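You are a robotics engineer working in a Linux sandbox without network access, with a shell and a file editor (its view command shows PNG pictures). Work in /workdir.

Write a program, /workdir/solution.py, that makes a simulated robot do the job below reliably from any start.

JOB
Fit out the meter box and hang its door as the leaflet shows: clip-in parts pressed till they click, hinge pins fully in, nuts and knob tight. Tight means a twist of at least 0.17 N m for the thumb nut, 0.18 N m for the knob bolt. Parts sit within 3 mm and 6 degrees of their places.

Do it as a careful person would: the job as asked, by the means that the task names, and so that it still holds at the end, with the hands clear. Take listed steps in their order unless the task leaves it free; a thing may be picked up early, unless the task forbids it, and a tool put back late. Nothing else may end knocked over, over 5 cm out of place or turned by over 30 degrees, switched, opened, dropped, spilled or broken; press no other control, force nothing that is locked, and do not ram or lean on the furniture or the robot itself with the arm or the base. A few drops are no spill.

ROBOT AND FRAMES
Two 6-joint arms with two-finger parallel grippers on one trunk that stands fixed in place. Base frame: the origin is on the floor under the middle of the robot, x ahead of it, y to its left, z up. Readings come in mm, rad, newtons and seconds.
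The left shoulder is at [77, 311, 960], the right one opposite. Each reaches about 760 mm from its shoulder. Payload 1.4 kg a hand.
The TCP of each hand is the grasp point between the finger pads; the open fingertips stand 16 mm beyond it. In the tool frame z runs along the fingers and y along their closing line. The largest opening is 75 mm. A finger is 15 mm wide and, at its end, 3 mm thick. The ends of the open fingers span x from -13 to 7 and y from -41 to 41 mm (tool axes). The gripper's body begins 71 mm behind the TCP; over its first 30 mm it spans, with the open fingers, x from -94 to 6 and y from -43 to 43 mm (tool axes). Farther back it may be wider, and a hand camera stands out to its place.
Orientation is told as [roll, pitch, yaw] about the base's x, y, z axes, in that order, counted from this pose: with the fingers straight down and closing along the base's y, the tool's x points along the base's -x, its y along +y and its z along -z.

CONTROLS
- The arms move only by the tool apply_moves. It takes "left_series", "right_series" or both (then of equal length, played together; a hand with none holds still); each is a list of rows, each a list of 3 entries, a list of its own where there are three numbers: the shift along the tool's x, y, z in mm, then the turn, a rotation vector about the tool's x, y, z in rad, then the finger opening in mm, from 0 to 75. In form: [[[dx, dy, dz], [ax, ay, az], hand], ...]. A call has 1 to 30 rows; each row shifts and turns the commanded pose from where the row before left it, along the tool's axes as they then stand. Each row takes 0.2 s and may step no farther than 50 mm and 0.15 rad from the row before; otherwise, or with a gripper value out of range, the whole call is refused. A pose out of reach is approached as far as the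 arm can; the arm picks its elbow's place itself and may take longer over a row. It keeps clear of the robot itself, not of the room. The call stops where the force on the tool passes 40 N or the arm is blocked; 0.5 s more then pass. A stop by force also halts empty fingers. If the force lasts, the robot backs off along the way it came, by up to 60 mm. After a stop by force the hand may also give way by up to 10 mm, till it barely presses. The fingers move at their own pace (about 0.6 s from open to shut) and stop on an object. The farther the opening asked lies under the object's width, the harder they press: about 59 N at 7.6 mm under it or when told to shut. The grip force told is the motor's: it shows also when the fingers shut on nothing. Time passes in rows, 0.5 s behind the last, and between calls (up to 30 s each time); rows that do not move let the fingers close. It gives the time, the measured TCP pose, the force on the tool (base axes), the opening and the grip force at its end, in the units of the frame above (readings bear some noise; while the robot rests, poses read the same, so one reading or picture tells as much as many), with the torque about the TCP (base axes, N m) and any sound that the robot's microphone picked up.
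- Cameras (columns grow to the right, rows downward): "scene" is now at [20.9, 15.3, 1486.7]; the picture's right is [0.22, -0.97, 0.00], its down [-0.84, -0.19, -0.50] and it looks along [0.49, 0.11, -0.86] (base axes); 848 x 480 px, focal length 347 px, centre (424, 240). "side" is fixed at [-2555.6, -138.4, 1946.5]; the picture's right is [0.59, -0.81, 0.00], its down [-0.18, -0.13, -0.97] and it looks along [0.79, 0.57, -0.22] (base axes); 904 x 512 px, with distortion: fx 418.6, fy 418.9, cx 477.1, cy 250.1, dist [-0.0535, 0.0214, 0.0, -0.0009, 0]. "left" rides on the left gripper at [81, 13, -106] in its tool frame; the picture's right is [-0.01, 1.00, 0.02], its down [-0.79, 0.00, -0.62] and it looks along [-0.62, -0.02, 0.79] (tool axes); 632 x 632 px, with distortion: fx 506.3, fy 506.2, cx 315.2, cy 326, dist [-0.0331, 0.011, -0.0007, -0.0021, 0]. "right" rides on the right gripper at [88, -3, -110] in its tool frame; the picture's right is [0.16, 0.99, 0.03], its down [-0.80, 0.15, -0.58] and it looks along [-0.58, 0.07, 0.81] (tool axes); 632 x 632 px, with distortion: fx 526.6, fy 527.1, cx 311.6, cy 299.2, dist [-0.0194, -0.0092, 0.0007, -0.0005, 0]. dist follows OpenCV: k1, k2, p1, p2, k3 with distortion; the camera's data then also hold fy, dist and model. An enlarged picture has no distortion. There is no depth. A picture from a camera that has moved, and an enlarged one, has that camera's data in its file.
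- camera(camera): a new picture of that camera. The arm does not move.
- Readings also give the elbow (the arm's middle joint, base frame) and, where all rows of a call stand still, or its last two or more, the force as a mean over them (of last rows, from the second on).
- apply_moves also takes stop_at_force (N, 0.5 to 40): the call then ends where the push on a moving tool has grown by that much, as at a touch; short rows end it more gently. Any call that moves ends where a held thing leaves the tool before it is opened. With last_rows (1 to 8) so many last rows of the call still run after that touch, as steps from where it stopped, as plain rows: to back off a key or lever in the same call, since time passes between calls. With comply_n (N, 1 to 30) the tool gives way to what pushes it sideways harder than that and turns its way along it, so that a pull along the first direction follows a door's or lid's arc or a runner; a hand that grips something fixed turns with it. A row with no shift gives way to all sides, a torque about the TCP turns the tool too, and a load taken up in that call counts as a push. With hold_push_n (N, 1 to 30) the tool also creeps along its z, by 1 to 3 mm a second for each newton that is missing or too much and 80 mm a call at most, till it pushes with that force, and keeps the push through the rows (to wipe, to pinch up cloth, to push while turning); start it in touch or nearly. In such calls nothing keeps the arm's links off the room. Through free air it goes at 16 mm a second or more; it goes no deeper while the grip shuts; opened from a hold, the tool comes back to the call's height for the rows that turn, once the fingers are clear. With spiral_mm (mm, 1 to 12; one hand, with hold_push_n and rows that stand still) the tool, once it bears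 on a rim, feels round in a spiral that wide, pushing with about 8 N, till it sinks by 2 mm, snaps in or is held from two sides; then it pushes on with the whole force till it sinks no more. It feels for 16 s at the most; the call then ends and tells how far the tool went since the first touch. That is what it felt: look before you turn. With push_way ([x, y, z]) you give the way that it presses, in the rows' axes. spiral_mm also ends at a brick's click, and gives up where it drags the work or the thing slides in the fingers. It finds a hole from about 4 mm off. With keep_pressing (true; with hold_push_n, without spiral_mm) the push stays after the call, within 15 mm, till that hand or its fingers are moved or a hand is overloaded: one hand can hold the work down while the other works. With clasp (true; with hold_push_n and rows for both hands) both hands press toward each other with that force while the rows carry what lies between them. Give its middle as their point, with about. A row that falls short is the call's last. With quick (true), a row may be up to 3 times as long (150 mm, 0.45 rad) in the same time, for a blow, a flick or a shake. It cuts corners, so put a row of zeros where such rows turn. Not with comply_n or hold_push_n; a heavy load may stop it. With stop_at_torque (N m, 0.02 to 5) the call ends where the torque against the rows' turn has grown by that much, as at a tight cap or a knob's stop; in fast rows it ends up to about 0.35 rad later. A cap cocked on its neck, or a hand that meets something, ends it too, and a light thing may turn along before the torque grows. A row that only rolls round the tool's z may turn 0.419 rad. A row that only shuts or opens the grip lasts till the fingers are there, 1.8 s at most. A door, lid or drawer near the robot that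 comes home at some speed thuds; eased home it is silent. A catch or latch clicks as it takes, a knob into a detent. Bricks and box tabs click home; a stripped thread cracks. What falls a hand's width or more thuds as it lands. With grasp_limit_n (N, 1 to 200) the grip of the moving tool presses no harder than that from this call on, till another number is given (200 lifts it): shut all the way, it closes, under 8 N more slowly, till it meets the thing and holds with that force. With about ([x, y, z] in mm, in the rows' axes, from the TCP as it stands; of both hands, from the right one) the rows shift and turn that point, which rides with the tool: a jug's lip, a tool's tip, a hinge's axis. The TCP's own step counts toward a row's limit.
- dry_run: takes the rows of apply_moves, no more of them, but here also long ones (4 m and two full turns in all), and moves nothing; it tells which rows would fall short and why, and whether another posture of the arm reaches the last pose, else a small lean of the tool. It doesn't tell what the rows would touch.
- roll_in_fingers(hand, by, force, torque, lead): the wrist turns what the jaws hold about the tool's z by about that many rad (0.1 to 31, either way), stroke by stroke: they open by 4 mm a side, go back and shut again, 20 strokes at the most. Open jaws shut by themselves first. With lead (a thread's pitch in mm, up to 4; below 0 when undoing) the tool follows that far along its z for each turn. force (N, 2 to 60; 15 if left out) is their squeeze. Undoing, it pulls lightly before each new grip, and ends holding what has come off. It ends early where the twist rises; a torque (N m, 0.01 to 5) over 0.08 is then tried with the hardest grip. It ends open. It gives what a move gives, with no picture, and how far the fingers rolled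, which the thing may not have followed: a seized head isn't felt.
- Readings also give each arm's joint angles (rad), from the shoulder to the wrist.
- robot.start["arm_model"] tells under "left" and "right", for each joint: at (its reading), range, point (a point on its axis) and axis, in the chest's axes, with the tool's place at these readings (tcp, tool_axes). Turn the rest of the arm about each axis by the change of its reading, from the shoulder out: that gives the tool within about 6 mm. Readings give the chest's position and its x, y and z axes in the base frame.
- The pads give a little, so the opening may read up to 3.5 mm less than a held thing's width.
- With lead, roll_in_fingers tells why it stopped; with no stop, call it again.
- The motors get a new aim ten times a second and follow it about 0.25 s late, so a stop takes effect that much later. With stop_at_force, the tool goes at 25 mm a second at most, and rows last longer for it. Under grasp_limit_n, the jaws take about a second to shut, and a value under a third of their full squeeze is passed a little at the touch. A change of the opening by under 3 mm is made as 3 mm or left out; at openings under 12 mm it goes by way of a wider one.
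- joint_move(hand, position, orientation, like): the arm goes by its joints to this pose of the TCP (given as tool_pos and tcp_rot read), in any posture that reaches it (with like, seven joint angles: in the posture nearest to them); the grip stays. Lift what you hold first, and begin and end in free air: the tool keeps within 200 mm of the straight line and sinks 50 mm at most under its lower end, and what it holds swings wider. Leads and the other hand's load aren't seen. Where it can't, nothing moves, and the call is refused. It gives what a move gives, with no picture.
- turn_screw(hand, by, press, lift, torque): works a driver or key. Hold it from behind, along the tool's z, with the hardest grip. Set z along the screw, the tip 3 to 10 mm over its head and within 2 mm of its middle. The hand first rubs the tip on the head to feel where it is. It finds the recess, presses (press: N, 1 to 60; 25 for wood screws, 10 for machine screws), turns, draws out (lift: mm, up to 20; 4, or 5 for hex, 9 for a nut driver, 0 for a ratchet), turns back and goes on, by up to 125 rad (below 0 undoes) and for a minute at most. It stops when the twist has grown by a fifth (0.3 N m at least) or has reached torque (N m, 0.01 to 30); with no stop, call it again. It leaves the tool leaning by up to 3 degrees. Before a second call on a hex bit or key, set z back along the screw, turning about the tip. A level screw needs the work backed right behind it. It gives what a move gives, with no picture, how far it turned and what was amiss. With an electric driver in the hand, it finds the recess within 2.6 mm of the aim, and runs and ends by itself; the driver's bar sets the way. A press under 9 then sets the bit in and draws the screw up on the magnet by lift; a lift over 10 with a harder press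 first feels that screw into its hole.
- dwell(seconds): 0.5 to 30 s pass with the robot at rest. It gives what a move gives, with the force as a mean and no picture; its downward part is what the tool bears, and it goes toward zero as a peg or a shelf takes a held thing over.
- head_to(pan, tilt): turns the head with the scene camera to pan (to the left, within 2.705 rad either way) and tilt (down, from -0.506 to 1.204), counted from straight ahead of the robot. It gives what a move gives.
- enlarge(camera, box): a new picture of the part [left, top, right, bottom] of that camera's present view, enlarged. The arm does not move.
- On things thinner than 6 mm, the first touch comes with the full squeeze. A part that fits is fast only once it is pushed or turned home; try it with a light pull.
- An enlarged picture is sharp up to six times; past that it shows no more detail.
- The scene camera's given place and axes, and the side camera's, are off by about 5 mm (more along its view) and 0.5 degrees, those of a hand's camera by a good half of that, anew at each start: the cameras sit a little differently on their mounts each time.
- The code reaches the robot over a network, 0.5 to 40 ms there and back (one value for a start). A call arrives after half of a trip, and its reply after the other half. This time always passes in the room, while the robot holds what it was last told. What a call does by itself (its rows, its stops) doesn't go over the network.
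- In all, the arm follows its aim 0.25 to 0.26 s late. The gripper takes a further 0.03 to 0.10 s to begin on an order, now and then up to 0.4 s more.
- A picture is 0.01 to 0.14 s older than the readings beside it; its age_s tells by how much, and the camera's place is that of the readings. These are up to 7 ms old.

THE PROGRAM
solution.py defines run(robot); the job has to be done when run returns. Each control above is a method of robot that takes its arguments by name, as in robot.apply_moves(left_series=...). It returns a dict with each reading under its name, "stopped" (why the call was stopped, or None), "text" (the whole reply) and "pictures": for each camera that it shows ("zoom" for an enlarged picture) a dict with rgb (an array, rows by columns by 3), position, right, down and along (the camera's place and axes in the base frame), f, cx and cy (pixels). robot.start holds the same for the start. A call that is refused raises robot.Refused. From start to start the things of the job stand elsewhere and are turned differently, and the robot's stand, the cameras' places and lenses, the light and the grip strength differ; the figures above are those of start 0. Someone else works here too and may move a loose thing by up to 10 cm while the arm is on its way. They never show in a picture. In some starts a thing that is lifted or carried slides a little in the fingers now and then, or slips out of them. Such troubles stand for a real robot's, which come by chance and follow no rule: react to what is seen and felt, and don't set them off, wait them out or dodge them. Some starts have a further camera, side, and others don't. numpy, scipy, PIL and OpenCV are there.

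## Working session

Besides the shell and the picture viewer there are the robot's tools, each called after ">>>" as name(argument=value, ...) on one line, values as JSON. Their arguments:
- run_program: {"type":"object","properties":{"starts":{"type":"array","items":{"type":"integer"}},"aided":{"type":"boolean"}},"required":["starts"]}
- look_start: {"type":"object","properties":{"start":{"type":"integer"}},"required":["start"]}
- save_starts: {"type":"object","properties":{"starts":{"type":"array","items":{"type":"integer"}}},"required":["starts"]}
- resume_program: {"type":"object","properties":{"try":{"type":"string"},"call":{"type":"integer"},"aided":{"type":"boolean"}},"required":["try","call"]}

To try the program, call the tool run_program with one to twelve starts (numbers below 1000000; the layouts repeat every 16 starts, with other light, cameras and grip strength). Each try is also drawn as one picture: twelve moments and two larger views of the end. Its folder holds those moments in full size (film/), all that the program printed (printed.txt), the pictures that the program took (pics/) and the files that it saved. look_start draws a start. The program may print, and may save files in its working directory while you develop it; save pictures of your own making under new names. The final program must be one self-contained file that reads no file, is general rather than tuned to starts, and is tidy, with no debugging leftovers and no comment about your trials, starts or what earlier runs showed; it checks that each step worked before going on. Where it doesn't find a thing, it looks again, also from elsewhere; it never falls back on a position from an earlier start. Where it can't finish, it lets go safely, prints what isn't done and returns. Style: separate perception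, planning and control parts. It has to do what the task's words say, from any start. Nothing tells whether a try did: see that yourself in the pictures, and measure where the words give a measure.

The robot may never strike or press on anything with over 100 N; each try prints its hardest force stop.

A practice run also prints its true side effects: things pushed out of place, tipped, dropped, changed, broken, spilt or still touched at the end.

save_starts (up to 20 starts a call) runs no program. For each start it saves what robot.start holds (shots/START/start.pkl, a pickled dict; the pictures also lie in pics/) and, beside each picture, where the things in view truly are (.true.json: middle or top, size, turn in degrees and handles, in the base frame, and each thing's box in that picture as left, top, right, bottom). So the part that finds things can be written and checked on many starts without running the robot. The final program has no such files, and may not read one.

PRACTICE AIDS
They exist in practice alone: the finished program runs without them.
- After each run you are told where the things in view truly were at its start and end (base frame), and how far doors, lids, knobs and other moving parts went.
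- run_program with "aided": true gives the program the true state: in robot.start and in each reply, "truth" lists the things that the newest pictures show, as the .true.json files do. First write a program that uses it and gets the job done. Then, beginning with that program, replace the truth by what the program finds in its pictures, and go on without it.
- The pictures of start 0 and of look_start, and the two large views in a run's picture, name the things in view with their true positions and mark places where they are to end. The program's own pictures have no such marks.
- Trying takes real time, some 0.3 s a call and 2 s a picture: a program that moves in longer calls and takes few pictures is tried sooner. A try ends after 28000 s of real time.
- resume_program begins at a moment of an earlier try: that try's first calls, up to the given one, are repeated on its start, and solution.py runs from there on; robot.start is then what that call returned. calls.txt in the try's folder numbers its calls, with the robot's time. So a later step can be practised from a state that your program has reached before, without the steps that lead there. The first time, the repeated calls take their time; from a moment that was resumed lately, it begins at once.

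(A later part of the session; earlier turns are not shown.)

```bash
cd /workdir && cat src/j_job.py exp/dev3.py mk.sh
```

```text
# ======================================================================================
# Control, part 3: fitting the parts, in the leaflet's order.
# ======================================================================================

Step = collections.namedtuple("Step", "kind seat entry fastening turn", defaults=[np.eye(3)])
PANEL = np.array([0, 27.5, RAIL_TOP])
STEPS = (  # `entry` is the height over its seat at which a part that is off centre is stopped.
    *(Step(CABLE_GROMMET, (*at, -3.2), 5.5, "clip") for at in CABLE_HOLES),
    Step(EARTH_GROMMET, (*EARTH_HOLE, -3.2), 5.5, "clip"),
    Step(FUSE_BOARD, PANEL, 14.2, "rest"),
    *(Step(NUT, (*at, RAIL_TOP + 4.1), 11.0, "thread") for at in STUDS),
    *(Step(CARRIER, PANEL + (*at, BASE_FLOOR), 8.3, "clip") for at in FUSE_BASES),
    Step(LINK, PANEL + (*LINK_FRAME, 4.1), 5.0, "clip"),
    Step(SWITCH, PANEL + (*SWITCH_FRAME, 4.1), 5.0, "clip"),
    Step(METER, PANEL + (*METER_FRAME, 4.1), 5.0, "clip"),
    Step(COVER, PANEL + (*METER_FRAME, 4.1) + (0, -31.45, 7.9), 10.3, "clip"),
    Step(DOOR, (0, 0, 49.0), 11.0, "rest"),
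    *(Step(PIN, (side * (HINGE_END - 43.5), HINGE_Y, HINGE_Z), 43.5, "pin", rot(side * Y * math.pi / 2)) for side in (-1, 1)),
    Step(KNOB, (*KNOB_HOLE, 48.5), 14.0, "thread"),
    Step(WINDOW, (*CUT_OUT, 58.5), 4.0, "clip"))
PITCH, SNUG, TIGHT, VERY_TIGHT = 1.0, 0.14, 0.24, 0.34


class Fitter(Handler):
    def persist(self, action, *arguments):
        """Carries out an action; after trouble, frees the hands, looks the bench over and tries again."""
        trouble = self.latest_pick = None
        for _ in range(8):
            try:
                if trouble:
                    self.recover()
                return action(*arguments)
            except (Trouble, self.robot.Refused) as error:
                trouble = error
        raise Trouble(str(trouble))

    def recover(self):
        if self.latest_pick:
            (part, grasp), self.latest_pick = self.latest_pick, None
            part.failed_grasps.append(grasp)
        for arm in self.arms.values():
            self.get_clear(arm)
        self.look_round()

    def look_round(self):
        self.park()
        self.world.track_jig(6.0)
        self.world.survey()
        self.search()

    def draw_near(self):
        """Makes the parts safe on the board and draws it to where the arms reach well into the box."""
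        world, tended = self.world, []
        while part := next((part for part in self.strays() if tended.count(part) < 2), None):
            tended.append(part)
            with contextlib.suppress(Trouble):
                self.persist(self.secure, part)
            if not self.strays():
                self.persist(self.look_round)
        self.persist(self.slide_jig, np.clip(world.home.pose[0, 3] - WORKING_DISTANCE, 0, LONGEST_PULL))
        self.persist(self.look_round)

    def secure(self, part):
        if part not in self.strays():
            return
        if part.kind is KNOB:
            box = self.world.box
            arm, place = self.bring(part, [inverse(box.pose) @ box.place(KNOB_IN_RACK)])
            self.enter(arm, place, 14 * box.scale)
            self.lower(arm, place)
        else:
            self.put_on_board(part)

    def carry_out(self, step):
        part, place = self.persist(self.fit, step)
        if step.fastening == "thread":
            self.persist(self.tighten, part, place)

    def clear_up(self):
        """Frees the hands and slides the board back to where it stood."""
        self.persist(self.recover)
        self.persist(self.slide_jig, 8.0)

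    def fit(self, step):
        """Brings a part to its seat and presses it in, or sets it on its thread. Gives the part and the seat."""
        box, axis = self.world.box, self.world.box.pose[:3, :3] @ step.turn[:, 2]
        seat, entry = pose(np.multiply(step.seat, box.scale), step.turn), step.entry * box.scale
        parts = [part for part in self.world.parts if part.kind is step.kind and part.body and not part.fitted]
        if not parts:
            raise Trouble(f"no {step.kind.name} is to be seen")
        part = min(parts, key=lambda part: norm(part.body.middle - box.world(step.seat)))
        arm, place = self.bring(part, [seat], (entry + 18) * axis)
        self.enter(arm, place, entry)
        if step.fastening == "clip":
            self.clip_in(arm, place)
        elif step.fastening == "thread":
            self.release(arm, lifted(place, self.misfit(arm, place)[0]))
        else:
            self.bed_down(arm, place)
        part.fitted = True
        return part, place

    def misfit(self, arm, place):
        """Looks how far the load still stands out of its seat, at its worst corner, and how far it is aside."""
        self.check(arm, place)
        shifts = arm.held.corners - arm.load.at(place).corners
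        return (shifts @ place[:3, 2]).max(), norm(cross((arm.held.pose - place)[:3, 3], place[:3, 2]))

    def enter(self, arm, place, entry):
        """Offers the load to its seat with a light push, again and again, till it is past the rim."""
        axis, mouth = place[:3, 2], lifted(place, entry, place[:3, 2])
        if self.space().blindness(arm.hand, lifted([mouth @ inverse(arm.load.pose)], 10), mouth[:3, 3] + 10 * Z)[0] > 0.5:
            self.hover(arm, lifted(mouth, 18, axis), 27)
        self.hover(arm, mouth, 18, axis)
        for attempt in range(12):
            arm.glide(lifted(mouth @ inverse(arm.load.pose), 7, axis))
            self.check(arm, place)
            tool = mouth @ inverse(arm.load.pose)
            path, push = arm.line(tool, speed=12), -(3 + 0.6 * attempt) * axis
            arm.follow(path + arm.line(lifted(tool, -min(entry / 2, 6), axis), push, place[:3, 3], start=path[-1]))
            height, aside = self.misfit(arm, place)
            if height < entry - min(0.3 * entry, 3) and aside < 4 or "snap" in arm.sounds:
                return
        raise Trouble(f"the {arm.part.kind.name} does not enter its seat")

    def press(self, arm, tool, axis, point, forces):
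        """Presses harder and harder, till something is heard to snap in. Tells whether it did."""
        for force in forces:
            if "snap" not in arm.sounds:
                arm.glide(tool, -force * axis, point)
        arm.glide(tool)
        return "snap" in arm.sounds

    def clip_in(self, arm, place):
        """Presses the load till it clicks: first as it is held, then with the fingertips on its top."""
        part, tool, axis = arm.part, place @ inverse(arm.load.pose), place[:3, 2]
        opening = arm.width - 10 if arm.width > 27 else 0
        clicked = self.press(arm, tool, axis, place[:3, 3], (10, 16, 22))
        self.release(arm, place)
        if not clicked:
            tool, point = pressing_pose(part.body, tool, opening)
            arm.set_fingers(opening)
            arm.home_in(lifted(tool, 4, axis), 2.0, axis)
            arm.glide(lifted(tool, 1, axis), -3 * axis, point)
            clicked = self.press(arm, tool, axis, point, (12, 18, 24, 29, 33, 36))
            arm.glide(lifted(tool, 14, axis))
        if not clicked:
            raise Trouble(f"the {part.kind.name} does not click")

    def bed_down(self, arm, place):
        """Pushes a part that only rests or slides in its seat all the way in, and lets go of it."""
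        part, axis = arm.part, place[:3, 2]
        for force in (5, 8, 11):
            arm.glide(place @ inverse(arm.load.pose), -(arm.weight + force) * axis, place[:3, 3], speed=20)
            if self.misfit(arm, place)[0] < (2.5 if part.kind.large else 1.2):
                arm.glide(place @ inverse(arm.load.pose), -arm.weight * Z, place[:3, 3])
                return self.release(arm, place)
        raise Trouble(f"the {part.kind.name} does not go right in")

    def tighten(self, part, place):
        """Screws a nut or bolt down, stroke by stroke, till it is tight."""
        world, axis = self.world, place[:3, 3]
        plan = turning_stroke(part.kind, world.box.scale, place, self.space(part), self.offsets)
        if not plan:
            raise Trouble(f"no hand can turn the {part.kind.name}")
        arm, stroke, width = self.call_up(plan[0]), plan[1], plan[2]
        arm.opening, twists = width + STROKE_PLAY, [0.0]
        self.travel(arm, lifted(stroke[0], part.body.pose[2, 3] - axis[2] + 22))
        world.sight(arm, world.hand_view(arm), axis)
        height, index = part.body.pose[2, 3] - axis[2], 0
        while twists[-1] < VERY_TIGHT and sum(twist > TIGHT for twist in twists[-6:]) < 3:
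            tools = lifted(stroke, max(height, 0))
            if height < -4 * PITCH:
                raise Trouble(f"the {part.kind.name} does not come tight")
            if index == len(stroke) - 1:
                arm.set_fingers(width + STROKE_PLAY)
                arm.follow(arm.arc(tools[-1], axis, index * STROKE_STEP))
                index = 0
                world.sight(arm, world.hand_view(arm), axis)
            elif twists[-1] > TIGHT:
                arm.set_fingers(width + STROKE_PLAY)
            if arm.opening:
                arm.home_in(tools[index], 1.8)
                arm.set_fingers(0)
                if not -4.5 < arm.width - width < 3:
                    raise Trouble(f"the fingers missed the {part.kind.name}")
            steps = min(2 if max(twists[-3:]) > SNUG else 6, len(stroke) - 1 - index)
            arm.follow(arm.arc(tools[index], axis, -steps * STROKE_STEP, -1.5 * Z))
            index, height = index + steps, height - PITCH * steps * STROKE_STEP / (2 * math.pi)
            part.body = part.body.at(lifted(place, max(height, 0)))
            twists.append(arm.twist)
        arm.set_fingers(width + STROKE_PLAY)
        arm.glide(lifted(tools[index], 15))
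        arm.rise(12)
        view = world.hand_view(arm)
        world.sight(arm, view, axis)
        if world.sight_depth(view, part) and part.body.pose[2, 3] > axis[2] + 2:
            raise Trouble(f"the {part.kind.name} is stuck short of its seat")
        part.body = part.body.at(place)


def run(robot):
    fitter, left_to_do = Fitter(robot), list(STEPS)
    try:
        fitter.get_bearings()
        fitter.persist(fitter.search)
        fitter.draw_near()
        while left_to_do:
            fitter.carry_out(left_to_do[0])
            del left_to_do[0]
        print("All parts are fitted.")
    except (Trouble, robot.Refused) as trouble:
        print(f"Stopped because {trouble}. Not done: {', '.join(step.kind.name for step in left_to_do)}.")
    try:
        if fitter.world.home:
            fitter.clear_up()
    except Trouble as trouble:
        print(f"The board is not back in its place: {trouble}.")


import pickle, time, os, traceback
np.set_printoptions(precision=2,suppress=True,linewidth=200)
class Spy:
    def __init__(s,r): s.r=r; s.start=r.start; s.Refused=r.Refused; s.n=0; s.truth=[]; s.last=r.start; s.t0=time.time()
    def __getattr__(s,name):
        f=getattr(s.r,name)
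        def g(**kw):
            s.n+=1; o=f(**kw)
            if o.get('truth'): s.truth=o['truth']
            if 'left_tool_pos' in o:
                s.last=o
                if name=='apply_moves' and note().strip(): log('NOTE',note())
            return o
        return g
SPY=[None]
def stamp(): return f'[{SPY[0].n} {SPY[0].last["clock"]:.0f}s]'
def log(*a): print(stamp(),*a,file=open('log.txt','a'))
def say(*a): print(stamp(),*a,flush=True); log(*a)
def note(): return ' | '.join(l for l in SPY[0].last['text'].split('\n') if not l.startswith(('clock','left','right','chest','head','stops so far')))
def tr(name): return [(t['centre'],t['yaw'],t['tilt']) for t in SPY[0].truth if t['name']==name]
def drawn(v,bs,name,others=(),zoom=1):
    im=cv2.resize(v.rgb,None,fx=zoom,fy=zoom,interpolation=cv2.INTER_CUBIC)
    if bs:
        e=EdgeSet(v,bs,others,np.zeros(3),3000)
        for u in (e.pixels+.5)*zoom-.5: cv2.circle(im,tuple((u*16).astype(int)),6,(255,0,255),-1,cv2.LINE_AA,4)
    os.makedirs('dbg',exist_ok=True); cv2.imwrite(f'dbg/{SPY[0].n:04d}_{name.replace(" ","_")}.jpg',im[:,:,::-1],[1,85])
_align=align
LAST=[None]
def align(*a,**k):
    LAST[0]=_align(*a,**k); return LAST[0]
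def fs(): f=LAST[0]; return f'{f.score:.2f} n{f.samples} {f.twist[:3].round(1)} {(f.twist[3:]/DEG).round(1)}'
def hook(cls,name,after=None,before=None):
    f=getattr(cls,name)
    def g(s,*a,**k):
        if before: before(s,*a,**k)
        r=f(s,*a,**k)
        if after: after(s,r,*a,**k)
        return r
    setattr(cls,name,g)
def off(arm,place,world):
    d=arm.held.pose@inverse(place); R=world.box.pose[:3,:3]; t=pose_twist(d,place[:3,3]); return f'{(t[:3]@R).round(1)} {(t[3:]@R/DEG).round(1)}'
def lean(T): return f'{math.acos(np.clip(-T[2,2],-1,1))/DEG:.0f}'
hook(World,'sight',lambda s,r,arm,view,*a,**k: log('   sight',fs()))
hook(World,'sight_part',lambda s,r,view,part,*a,**k:(log('   part',part.kind.name,fs()),drawn(view,[part.body],'part_'+part.kind.name)))
hook(World,'sight_depth',lambda s,r,view,part,*a,**k:(log('   depth',part.kind.name,r,fs()),drawn(view,[part.body],'depth_'+part.kind.name,s.bodies(part))))
def _load(s,r,arm,view,*a,**k):
    log('   load',fs(),'w',arm.width); v=copy.copy(view); v.blockers=v.blockers[:1]; drawn(v,[arm.held]+s.jig[:1]+[p.body for p in s.parts if p.fitted and p.body],'load_'+arm.part.kind.name)
hook(World,'sight_load',_load)
hook(World,'track_jig',lambda s,r,*a,**k:log('   jig',fs(),s.calibration['box']))
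FD=[None]
hook(World,'finder',lambda s,r,*a:FD.__setitem__(0,r))
hook(World,'survey',lambda s,r,*a:(log('survey missing',[p.kind.name for p in s.parts if not p.body]),drawn(FD[0].view.reduced(2),[p.body for p in s.parts if p.body and not p.fitted],'survey')))
hook(Finder,'confirms',lambda s,r,body,*a:log('   confirm',body.middle.round(),fs()))
hook(Finder,'find',lambda s,r,kind,*a:log('   find',kind.name,[(round(float(g.score),2),g.body.middle.round()) for g in r]))
hook(Arm,'home_in',lambda s,r,goal,*a,**k:log('   home',(s.tool-goal)[:3,3].round(1)))
ARC=[0]
hook(Arm,'arc',lambda s,r,t,a,ang,*x:ARC.__setitem__(0,ang))
hook(Arm,'follow',lambda s,r,p:(ARC[0]<0 and log(f'   twist {s.twist:.2f} by {ARC[0]/DEG:.0f}',s.width,lean(s.tool),((solve_joints(s.hand,s.command)[0]-s.posture.reading)/DEG).round(1)),ARC.__setitem__(0,0)))
hook(Fitter,'misfit',lambda s,r,*a:log('  misfit',np.round(r,1)))
hook(Arm,'glide',lambda s,r,goal,*a,**k: a and norm(a[0])>5 and log('   push',round(norm(a[0])),(s.tool-goal)[:3,3].round(1),SPY[0].last[s.hand+'_wrist_force']))
hook(Handler,'pick',lambda s,r,part,grasp,*a:log('pick',part.kind.name,grasp.hand,f'{grasp.width:.1f} reads {r.width} lean',lean(r.tool),'grip',SPY[0].last[r.hand+'_grip_force'],'tip',apply(inverse(r.load.pose),(0,0,FINGERTIP)).round(1),'plan',apply(grasp.tool,(0,0,FINGERTIP)).round(1)))
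hook(Handler,'check',lambda s,r,arm,place,*a:log('  off',off(arm,place,s.world),'lean',lean(arm.tool)))
def _ti(s,t): say('TROUBLE',str(t)[:100]); log(''.join([f'{x.name}:{x.lineno} ' for x in traceback.extract_stack()[-12:-1] if x.name!='g']))
Trouble.__init__=_ti
hook(Fitter,'carry_out',lambda s,r,st:checkpoint(s,st.kind.name))
hook(Fitter,'draw_near',lambda s,r:checkpoint(s,'pulled'),lambda s:checkpoint(s,'bearings'))
hook(Fitter,'clear_up',lambda s,r:(checkpoint(s,'end'),say('home off',s.world.home.local(s.world.box.pose[:3,3])[:2].round(),round((yaw_of(s.world.box.pose)-yaw_of(s.world.home.pose))/DEG,1),f'{time.time()-SPY[0].t0:.0f}s real')))
_run=run
def run(robot): SPY[0]=Spy(robot); _run(SPY[0])
class Pk(pickle.Pickler):
    def persistent_id(s,o):
        if isinstance(o,Spy): return 'SPY'
        if isinstance(o,(Kind,Shape,type)):
            for k,v in globals().items():
                if v is o: return k
                if isinstance(v,Kind) and v.shape is o: return k+'.shape'
class Un(pickle.Unpickler):
    def persistent_load(s,k): return SPY[0] if k=='SPY' else eval(k)
def checkpoint(h,tag=''):
    with open(f'state{SPY[0].n}.pkl','wb') as f: Pk(f).dump(h.__dict__)
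    log('CHECKPOINT',tag)
def restore(robot,run,n):
    SPY[0]=Spy(robot); h=Fitter.__new__(Fitter); h.__dict__.update(Un(open(f'/workdir/runs/{run}/state{n}.pkl','rb')).load()); SPY[0].n=n; return h
#!/bin/bash
cd /workdir; cat src/*.py ${@/#/exp/} > solution.py; python3 -c "exec(compile(open('solution.py').read(),'solution.py','exec'))"
```

```bash
cd /workdir && sed -n 55,95p src/g_planning.py; cat src/d_fitting.py
```

```text
def pressing_pose(body, tool, opening):
    """From a grasp on a body, the pose in which the fingertips stand on its top, and the point where they do."""
    axis = body.pose[:3, 2]
    edge = np.clip(-60 * axis @ tool[:3, 0], -FINGER_FRONT, FINGER_FRONT), 0, FINGERTIP
    along = unit(cross(tool[:3, 1], axis))
    tool = shifted(tool, along * ((body.pose[:3, 3] - apply(tool, edge)) @ along))
    shifts = np.arange(45, -1, -0.25)[:, None] * axis
    tool = shifted(tool, shifts[touches(body, tool, gripper_balls(round(opening)), shifts).argmax()])
    return tool, apply(tool, edge)


def room_within(home, points):
    """How far points keep from the leaflet behind the box, the wall at the bench's end, the robot's stand and its trunk."""
    x, y, z = np.moveaxis(home.local(points), -1, 0)
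    room = np.minimum(np.maximum(BOARD_Y[1] + 12 + 0.2 * z - y, np.abs(x) - 300), 640 - x)
    x, y, z = np.moveaxis(points, -1, 0)
    return np.minimum.reduce([room, np.maximum(x - 180, z - 875), np.hypot(x - 60, np.maximum(np.abs(y) - 300, 0)) - 60])


class Space:
    """The room that the hands have: over the relief and within the bounds."""

    MARGINS = (0, 1, 2, 3, 4, 6, 8, 11, 15, 19, 24, 30, 38, 48)

    def __init__(self, relief, home, cameras):
        self.relief, self.home, self.cameras = relief, home, cameras

    def balls(self, hand, opening, load=None):
        balls = gripper_balls(round(opening), self.cameras[hand]).copy()
        balls[:, 3] += 0.015 * np.linalg.norm(balls[:, ::2] - (0, FINGERTIP), axis=1)
        if load is None:
            return balls
        points = load.world(load.shape.points[thin_out(len(load.shape.points), 200)])
        return np.vstack([balls, np.column_stack([points, np.zeros(len(points))])])

    def clearance(self, tools, balls, steps=(-2, 0, 1, 2, 3, 5)):
        """For each tool pose, how far the balls keep from the relief (up to the last step), and from the bounds."""
        points = (balls[:, :3] @ np.swapaxes(tools[:, :3, :3], 1, 2) + tools[:, None, :3, 3]).astype(np.float32)
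        cells, free = self.relief.cells(points), np.full(points.shape[:2], -999.0, np.float32)

# ======================================================================================
# Perception, part 1: fitting solid models to the edges in pictures.
# ======================================================================================

DIRECTIONS = 8


class View:
    """A picture without distortion, with the pose of its camera (x right, y down, z ahead)."""

    def __init__(self, picture, place=None):
        self.rgb, self.f = picture["rgb"], float(picture["f"])
        self.centre = np.array([picture["cx"], picture["cy"]]) - 0.5
        self.size = np.array(self.rgb.shape[1::-1])
        if picture.get("dist") is not None:
            wanted = np.array([[self.f, 0, self.centre[0]], [0, self.f, self.centre[1]], [0, 0, 1]])
            lens = wanted.copy()
            lens[1, 1] = picture["fy"]
            maps = cv2.initUndistortRectifyMap(lens, np.array(picture["dist"], float), None, wanted,
                                               self.rgb.shape[1::-1], cv2.CV_32FC1)
            self.rgb = cv2.remap(self.rgb, *maps, cv2.INTER_CUBIC, borderMode=cv2.BORDER_REPLICATE)
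        self.pose = camera_pose(picture) if place is None else place
        self.blockers = []

    @property
    def eye(self):
        return self.pose[:3, 3]

    def move_to(self, place):
        """Corrects the camera's pose; what rides with the camera goes along."""
        motion, self.pose = place @ inverse(self.pose), place
        self.blockers = [body.at(motion @ body.pose) for body in self.blockers]

    def project(self, points):
        local = (np.asarray(points, float) - self.eye) @ self.pose[:3, :3]
        return local[..., :2] / np.maximum(local[..., 2:], 1e-3) * self.f + self.centre

    def ray(self, pixel):
        flat = (np.asarray(pixel, float) - self.centre) / self.f
        return unit(np.concatenate([flat, np.ones_like(flat[..., :1])], -1)) @ self.pose[:3, :3].T

    def at_height(self, pixel, z):
        ray = self.ray(pixel)
        return self.eye + ray * (z - self.eye[2]) / ray[..., 2:]

    def shows(self, pixels, border=4):
        return ((pixels > border) & (pixels < self.size - 1 - border)).all(-1)

    def pixels_per_mm(self, point):
        return self.f / max((point - self.eye) @ self.pose[:3, 2], 1.0)

    def area(self, body):
        return cv2.contourArea(cv2.convexHull(self.project(body.corners).astype(np.float32)))

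    def reduced(self, factor):
        size = self.size // factor
        rgb = cv2.resize(self.rgb[:size[1] * factor, :size[0] * factor], size.tolist(), interpolation=cv2.INTER_AREA)
        cx, cy = (self.centre + 0.5) / factor
        return View({"rgb": rgb, "f": self.f / factor, "cx": cx, "cy": cy}, self.pose)

    def tensor(self):
        """Products of the colour gradient's components, relative to the brightness round about."""
        image = cv2.GaussianBlur(self.rgb.astype(np.float32), (0, 0), 0.7)
        gx, gy = cv2.Sobel(image, -1, 1, 0, scale=0.125), cv2.Sobel(image, -1, 0, 1, scale=0.125)
        total = np.ones((1, 3))
        light = (cv2.blur(cv2.transform(image, total / 3), (25, 25)) + 30) ** 2
        return cv2.merge([cv2.transform(p, total) / light for p in (gx * gx, gx * gy, gy * gy)])

    def edge_maps(self):
        """For each of a few directions: how good an edge of that direction lies close to each pixel."""
        maps = []
        for angle in np.arange(DIRECTIONS) * math.pi / DIRECTIONS:
            c, s = math.cos(angle), math.sin(angle)
            across = cv2.transform(self.tensor, 5 * np.array([[c * c, 2 * c * s, s * s]]) - [4, 0, 4])
            strength = np.maximum(np.sqrt(np.maximum(across, 0)) - 0.01, 0)
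            maps.append(cv2.GaussianBlur(cv2.dilate(strength / (strength + 0.04), None), (0, 0), 0.8))
        return np.array(maps) - 0.5 * np.mean(maps, 0)

    def edge_profiles(self, pixels, normals, reach):
        """Along each normal, pixel by pixel: how good an edge peaks there (0 to 1), and its exact offset."""
        steps = np.arange(-reach - 1, reach + 2, dtype=np.float32)
        tangents = normals[:, ::-1] * [1, -1]
        line = pixels[:, None] + normals[:, None] * steps[:, None]
        t = sum(cv2.remap(self.tensor, (line + side * tangents[:, None]).astype(np.float32), None,
                          cv2.INTER_LINEAR, borderMode=cv2.BORDER_REPLICATE) for side in (-2, 0, 2)) / 3
        nx, ny = normals[:, :1].astype(np.float32), normals[:, 1:].astype(np.float32)
        across = np.maximum(t[..., 0] * nx * nx + 2 * t[..., 1] * nx * ny + t[..., 2] * ny * ny, 0)
        strength = np.sqrt(np.maximum(across - 5 * (t[..., 0] + t[..., 2] - across), 0))[:, 1:-1]
        slope = np.sqrt(across)
        before, here, after = slope[:, :-2], slope[:, 1:-1], slope[:, 2:]
        peak = (here > before) & (here >= after)
        offsets = steps[1:-1] + peak * 0.5 * (before - after) / np.minimum(before - 2 * here + after, -1e-9)
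        strength = np.maximum(strength - 0.004, 0)
        rival = ndimage.maximum_filter1d(here, 9, axis=1)
        return peak * strength / (0.7 * strength + 0.3 * rival + 0.025), offsets


def camera_pose(picture):
    u, _, vt = np.linalg.svd(np.column_stack([picture["right"], picture["down"], picture["along"]]))
    return pose(picture["position"], u @ vt)


def stitch(pictures):
    """Joins enlarged pictures of one camera into one."""
    f = min(p["f"] for p in pictures)
    centres = [np.array([p["cx"], p["cy"]]) for p in pictures]
    low = np.min([-c * f / p["f"] for p, c in zip(pictures, centres)], 0)
    high = np.max([(p["rgb"].shape[1::-1] - c) * f / p["f"] for p, c in zip(pictures, centres)], 0)
    width, height = np.rint(high - low).astype(int).tolist()
    canvas = np.zeros((height, width, 3), np.uint8)
    for picture, centre in zip(pictures, centres):
        k = f / picture["f"]
        matrix = np.column_stack([k * np.eye(2), k * (-0.5 - centre) - low - 0.5])
        padded = cv2.copyMakeBorder(picture["rgb"], 1, 1, 1, 1, cv2.BORDER_REPLICATE)
        cv2.warpAffine(padded, matrix, (width, height), canvas, borderMode=cv2.BORDER_TRANSPARENT)
    return {**pictures[0], "rgb": canvas, "f": f, "cx": -low[0], "cy": -low[1]}


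def spread(shift, turn, axes=None):
    """Square root of a pose's covariance, from its deviations along and about three axes."""
    axes = np.eye(3) if axes is None else axes[:3, :3]
    matrix = np.zeros((6, 6))
    matrix[:3, :3], matrix[3:, 3:] = axes * shift, axes * turn
    return matrix


def twist_pose(twist, pivot):
    """The motion that turns about the pivot by the twist's last three numbers and shifts by its first three."""
    return shifted(turned(np.eye(4), twist[3:], pivot), twist[:3])


def pose_twist(motion, pivot):
    return np.concatenate([apply(motion, pivot) - pivot, rotvec(motion)])


class EdgeSet:
    """The edge samples of some bodies that one view should show, and how they move with a twist."""

    def __init__(self, view, bodies, blockers, pivot, limit):
        found = [np.zeros((0, 8))]
        for number, body in enumerate(bodies):
            index, points, weights = body.visible_edges(view.eye)
            tangents = body.shape.tangents[index] @ body.pose[:3, :3].T
            found.append(np.column_stack([points, tangents, weights, np.full(len(index), number)]))
        found = np.vstack(found)
        found = found[view.shows(view.project(found[:, :3]))]
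        found = found[thin_out(len(found), 2 * limit)]
        for number, other in enumerate([*bodies, *blockers, *view.blockers]):
            found = found[(found[:, 7] == number) | ~other.hides(found[:, :3], view.eye)]
        found = found[thin_out(len(found), limit)]
        self.points, self.weights = found[:, :3], found[:, 6]
        self.pixels = view.project(self.points)
        self.normals = unit(view.project(self.points + 0.1 * found[:, 3:6]) - self.pixels)[:, ::-1] * [-1, 1]
        local = (self.points - view.eye) @ view.pose[:3, :3]
        depth = -np.sum(self.normals * local[:, :2], 1) / local[:, 2]
        gain = (np.column_stack([self.normals, depth]) * view.f / local[:, 2:]) @ view.pose[:3, :3].T
        self.slopes = np.hstack([gain, cross(self.points - pivot, gain)])


def thin_out(count, limit):
    return np.arange(count) if count <= limit else np.linspace(0, count - 1, limit).astype(int)


class Fit:
    """What `align` found: the motion, the share of edges that agree, and the information about the twist."""

    def __init__(self, twist, pivot, score, information, samples):
        self.twist, self.pivot, self.motion = twist, pivot, twist_pose(twist, pivot)
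        self.score, self.information, self.samples = score, information, samples


def _attraction(quality, offsets, width):
    """For each place on each profile: the pull of the best edge near by, and that edge's offset."""
    pull, target = np.zeros_like(quality), offsets.copy()
    count = quality.shape[1]
    reach = min(int(2.2 * width) + 1, count - 1)
    for step in range(-reach, reach + 1):
        source, here = slice(max(step, 0), count + min(step, 0)), slice(max(-step, 0), count + min(-step, 0))
        candidate = quality[:, source] * np.float32(math.exp(-0.5 * (step / width) ** 2))
        np.copyto(target[:, here], offsets[:, source], where=candidate > pull[:, here])
        np.maximum(pull[:, here], candidate, out=pull[:, here])
    return pull, target


def _descend(slopes, weights, quality, offsets, centre, tries, widths):
    """Iterated edge matching from many first guesses at once, on the linearised problem."""
    count, size = slopes.shape
    reach = quality.shape[1] // 2
    rows = np.arange(count) * quality.shape[1] + reach
    products = (slopes[:, :, None] * slopes[:, None, :]).reshape(count, -1)
    for width in widths:
        pull, target = _attraction(quality, offsets, width)
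        for _ in range(3):
            where = rows + np.clip(np.rint(tries @ slopes.T), -reach, reach).astype(int)
            gain = pull.ravel()[where] * (weights * min(1.0, 60 / weights.sum()) / width ** 2)
            matrix = (gain @ products).reshape(-1, size, size) + np.eye(size)
            tries = np.linalg.solve(matrix, ((gain * target.ravel()[where]) @ slopes - centre)[..., None])[..., 0]
        where = rows + np.clip(np.rint(tries @ slopes.T), -reach, reach).astype(int)
        agreement = pull.ravel()[where] * weights
        merit = agreement.sum(1) / weights.sum() - 0.003 * np.sum((tries + centre) ** 2, 1)
        order = np.argsort(-merit)[:max(1, len(tries) // 2)]
        tries = tries[order]
    return tries[0], agreement[order[0]]


def align(views, bodies, uncertainty, pivot=None, blockers=(), tries=120, limit=500):
    """Finds the one rigid motion of the bodies that lays their edges on those in the views.

    `uncertainty` (6 x n, see `spread`) tells how far the twist about the pivot may be from zero.
    """
    pivot = bodies[0].middle if pivot is None else pivot
    random = np.random.default_rng(0)
    state = np.zeros(uncertainty.shape[1])
    for scatter, count in ((1.2, tries), (0.3, tries // 4), (0.0, 1)):
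        motion = twist_pose(uncertainty @ state, pivot)
        moved = [body.at(motion @ body.pose) for body in bodies]
        sets = [EdgeSet(view, moved, blockers, apply(motion, pivot), limit if count == 1 else limit // 2)
                for view in views]
        slopes, weights = np.vstack([s.slopes for s in sets]), np.concatenate([s.weights for s in sets])
        if weights.sum() < 5:
            return Fit(np.zeros(6), pivot, 0.0, np.zeros((6, 6)), 0)
        wander = scatter * float(np.percentile(np.linalg.norm(slopes @ uncertainty, axis=1), 80))
        reach = int(min(2.5 * wander + 6, 150))
        profiles = [view.edge_profiles(s.pixels, s.normals, reach) for view, s in zip(views, sets) if len(s.pixels)]
        guesses = scatter * random.standard_normal((max(count, 1), len(state)))
        guesses[0] = 0
        widths = [w for w in (12.0, 6.0, 3.0) if w < wander] + [1.8, 1.2]
        step, agreement = _descend(slopes @ uncertainty, weights, np.vstack([p[0] for p in profiles]),
                                   np.vstack([p[1] for p in profiles]), state, guesses, widths)
        state += step
    information = slopes.T @ (slopes * agreement[:, None]) * min(1.0, 60 / weights.sum())
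    return Fit(uncertainty @ state, pivot, float(agreement.sum() / weights.sum()), information, len(weights))



def align_widely(view, bodies, uncertainty, pivot, blockers=()):
    """`align` for a large uncertainty: first on a reduced picture, from several starting places."""
    random, coarse = np.random.default_rng(0), view.reduced(2)
    best, best_score = np.eye(4), -1.0
    for attempt in range(10):
        start = twist_pose(uncertainty @ random.standard_normal(uncertainty.shape[1]) * 0.5 * (attempt > 0), pivot)
        for share in (0.7, 0.25):
            fit = align([coarse], [body.at(start @ body.pose) for body in bodies], share * uncertainty, pivot, blockers, 300)
            start = fit.motion @ start
        if fit.score > best_score:
            best, best_score = start, fit.score
        if best_score > 0.5:
            break
    fit = align([view], [body.at(best @ body.pose) for body in bodies], spread(2.0, 0.008), apply(best, pivot), blockers)
    return Fit(pose_twist(fit.motion @ best, pivot), pivot, fit.score, fit.information, fit.samples)


def slide(view, body, reach):
    """Slides a body level, by up to `reach` pixels, to where its edges agree best: the score and the body."""
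    index, points, weights = body.visible_edges(view.eye, 160)
    pixels = view.project(points)
    along = view.project(points + 0.1 * body.shape.tangents[index] @ body.pose[:3, :3].T) - pixels
    direction = np.rint(np.arctan2(along[:, 0], -along[:, 1]) * DIRECTIONS / math.pi).astype(int) % DIRECTIONS
    inside = view.shows(pixels, reach)
    column, row = np.rint(pixels[inside] - reach).astype(int).T
    windows = np.lib.stride_tricks.sliding_window_view(view.edge_maps, (2 * reach + 1,) * 2, (1, 2))
    scores = np.tensordot(weights[inside].astype(np.float32), windows[direction[inside], row, column], 1)
    shift = np.array(np.unravel_index(scores.argmax(), scores.shape))[::-1] - reach
    middle = view.at_height(view.project(body.middle) + shift, body.middle[2])
    return float(scores.max() / weights.sum()), body.at(shifted(body.pose, middle - body.middle))
```

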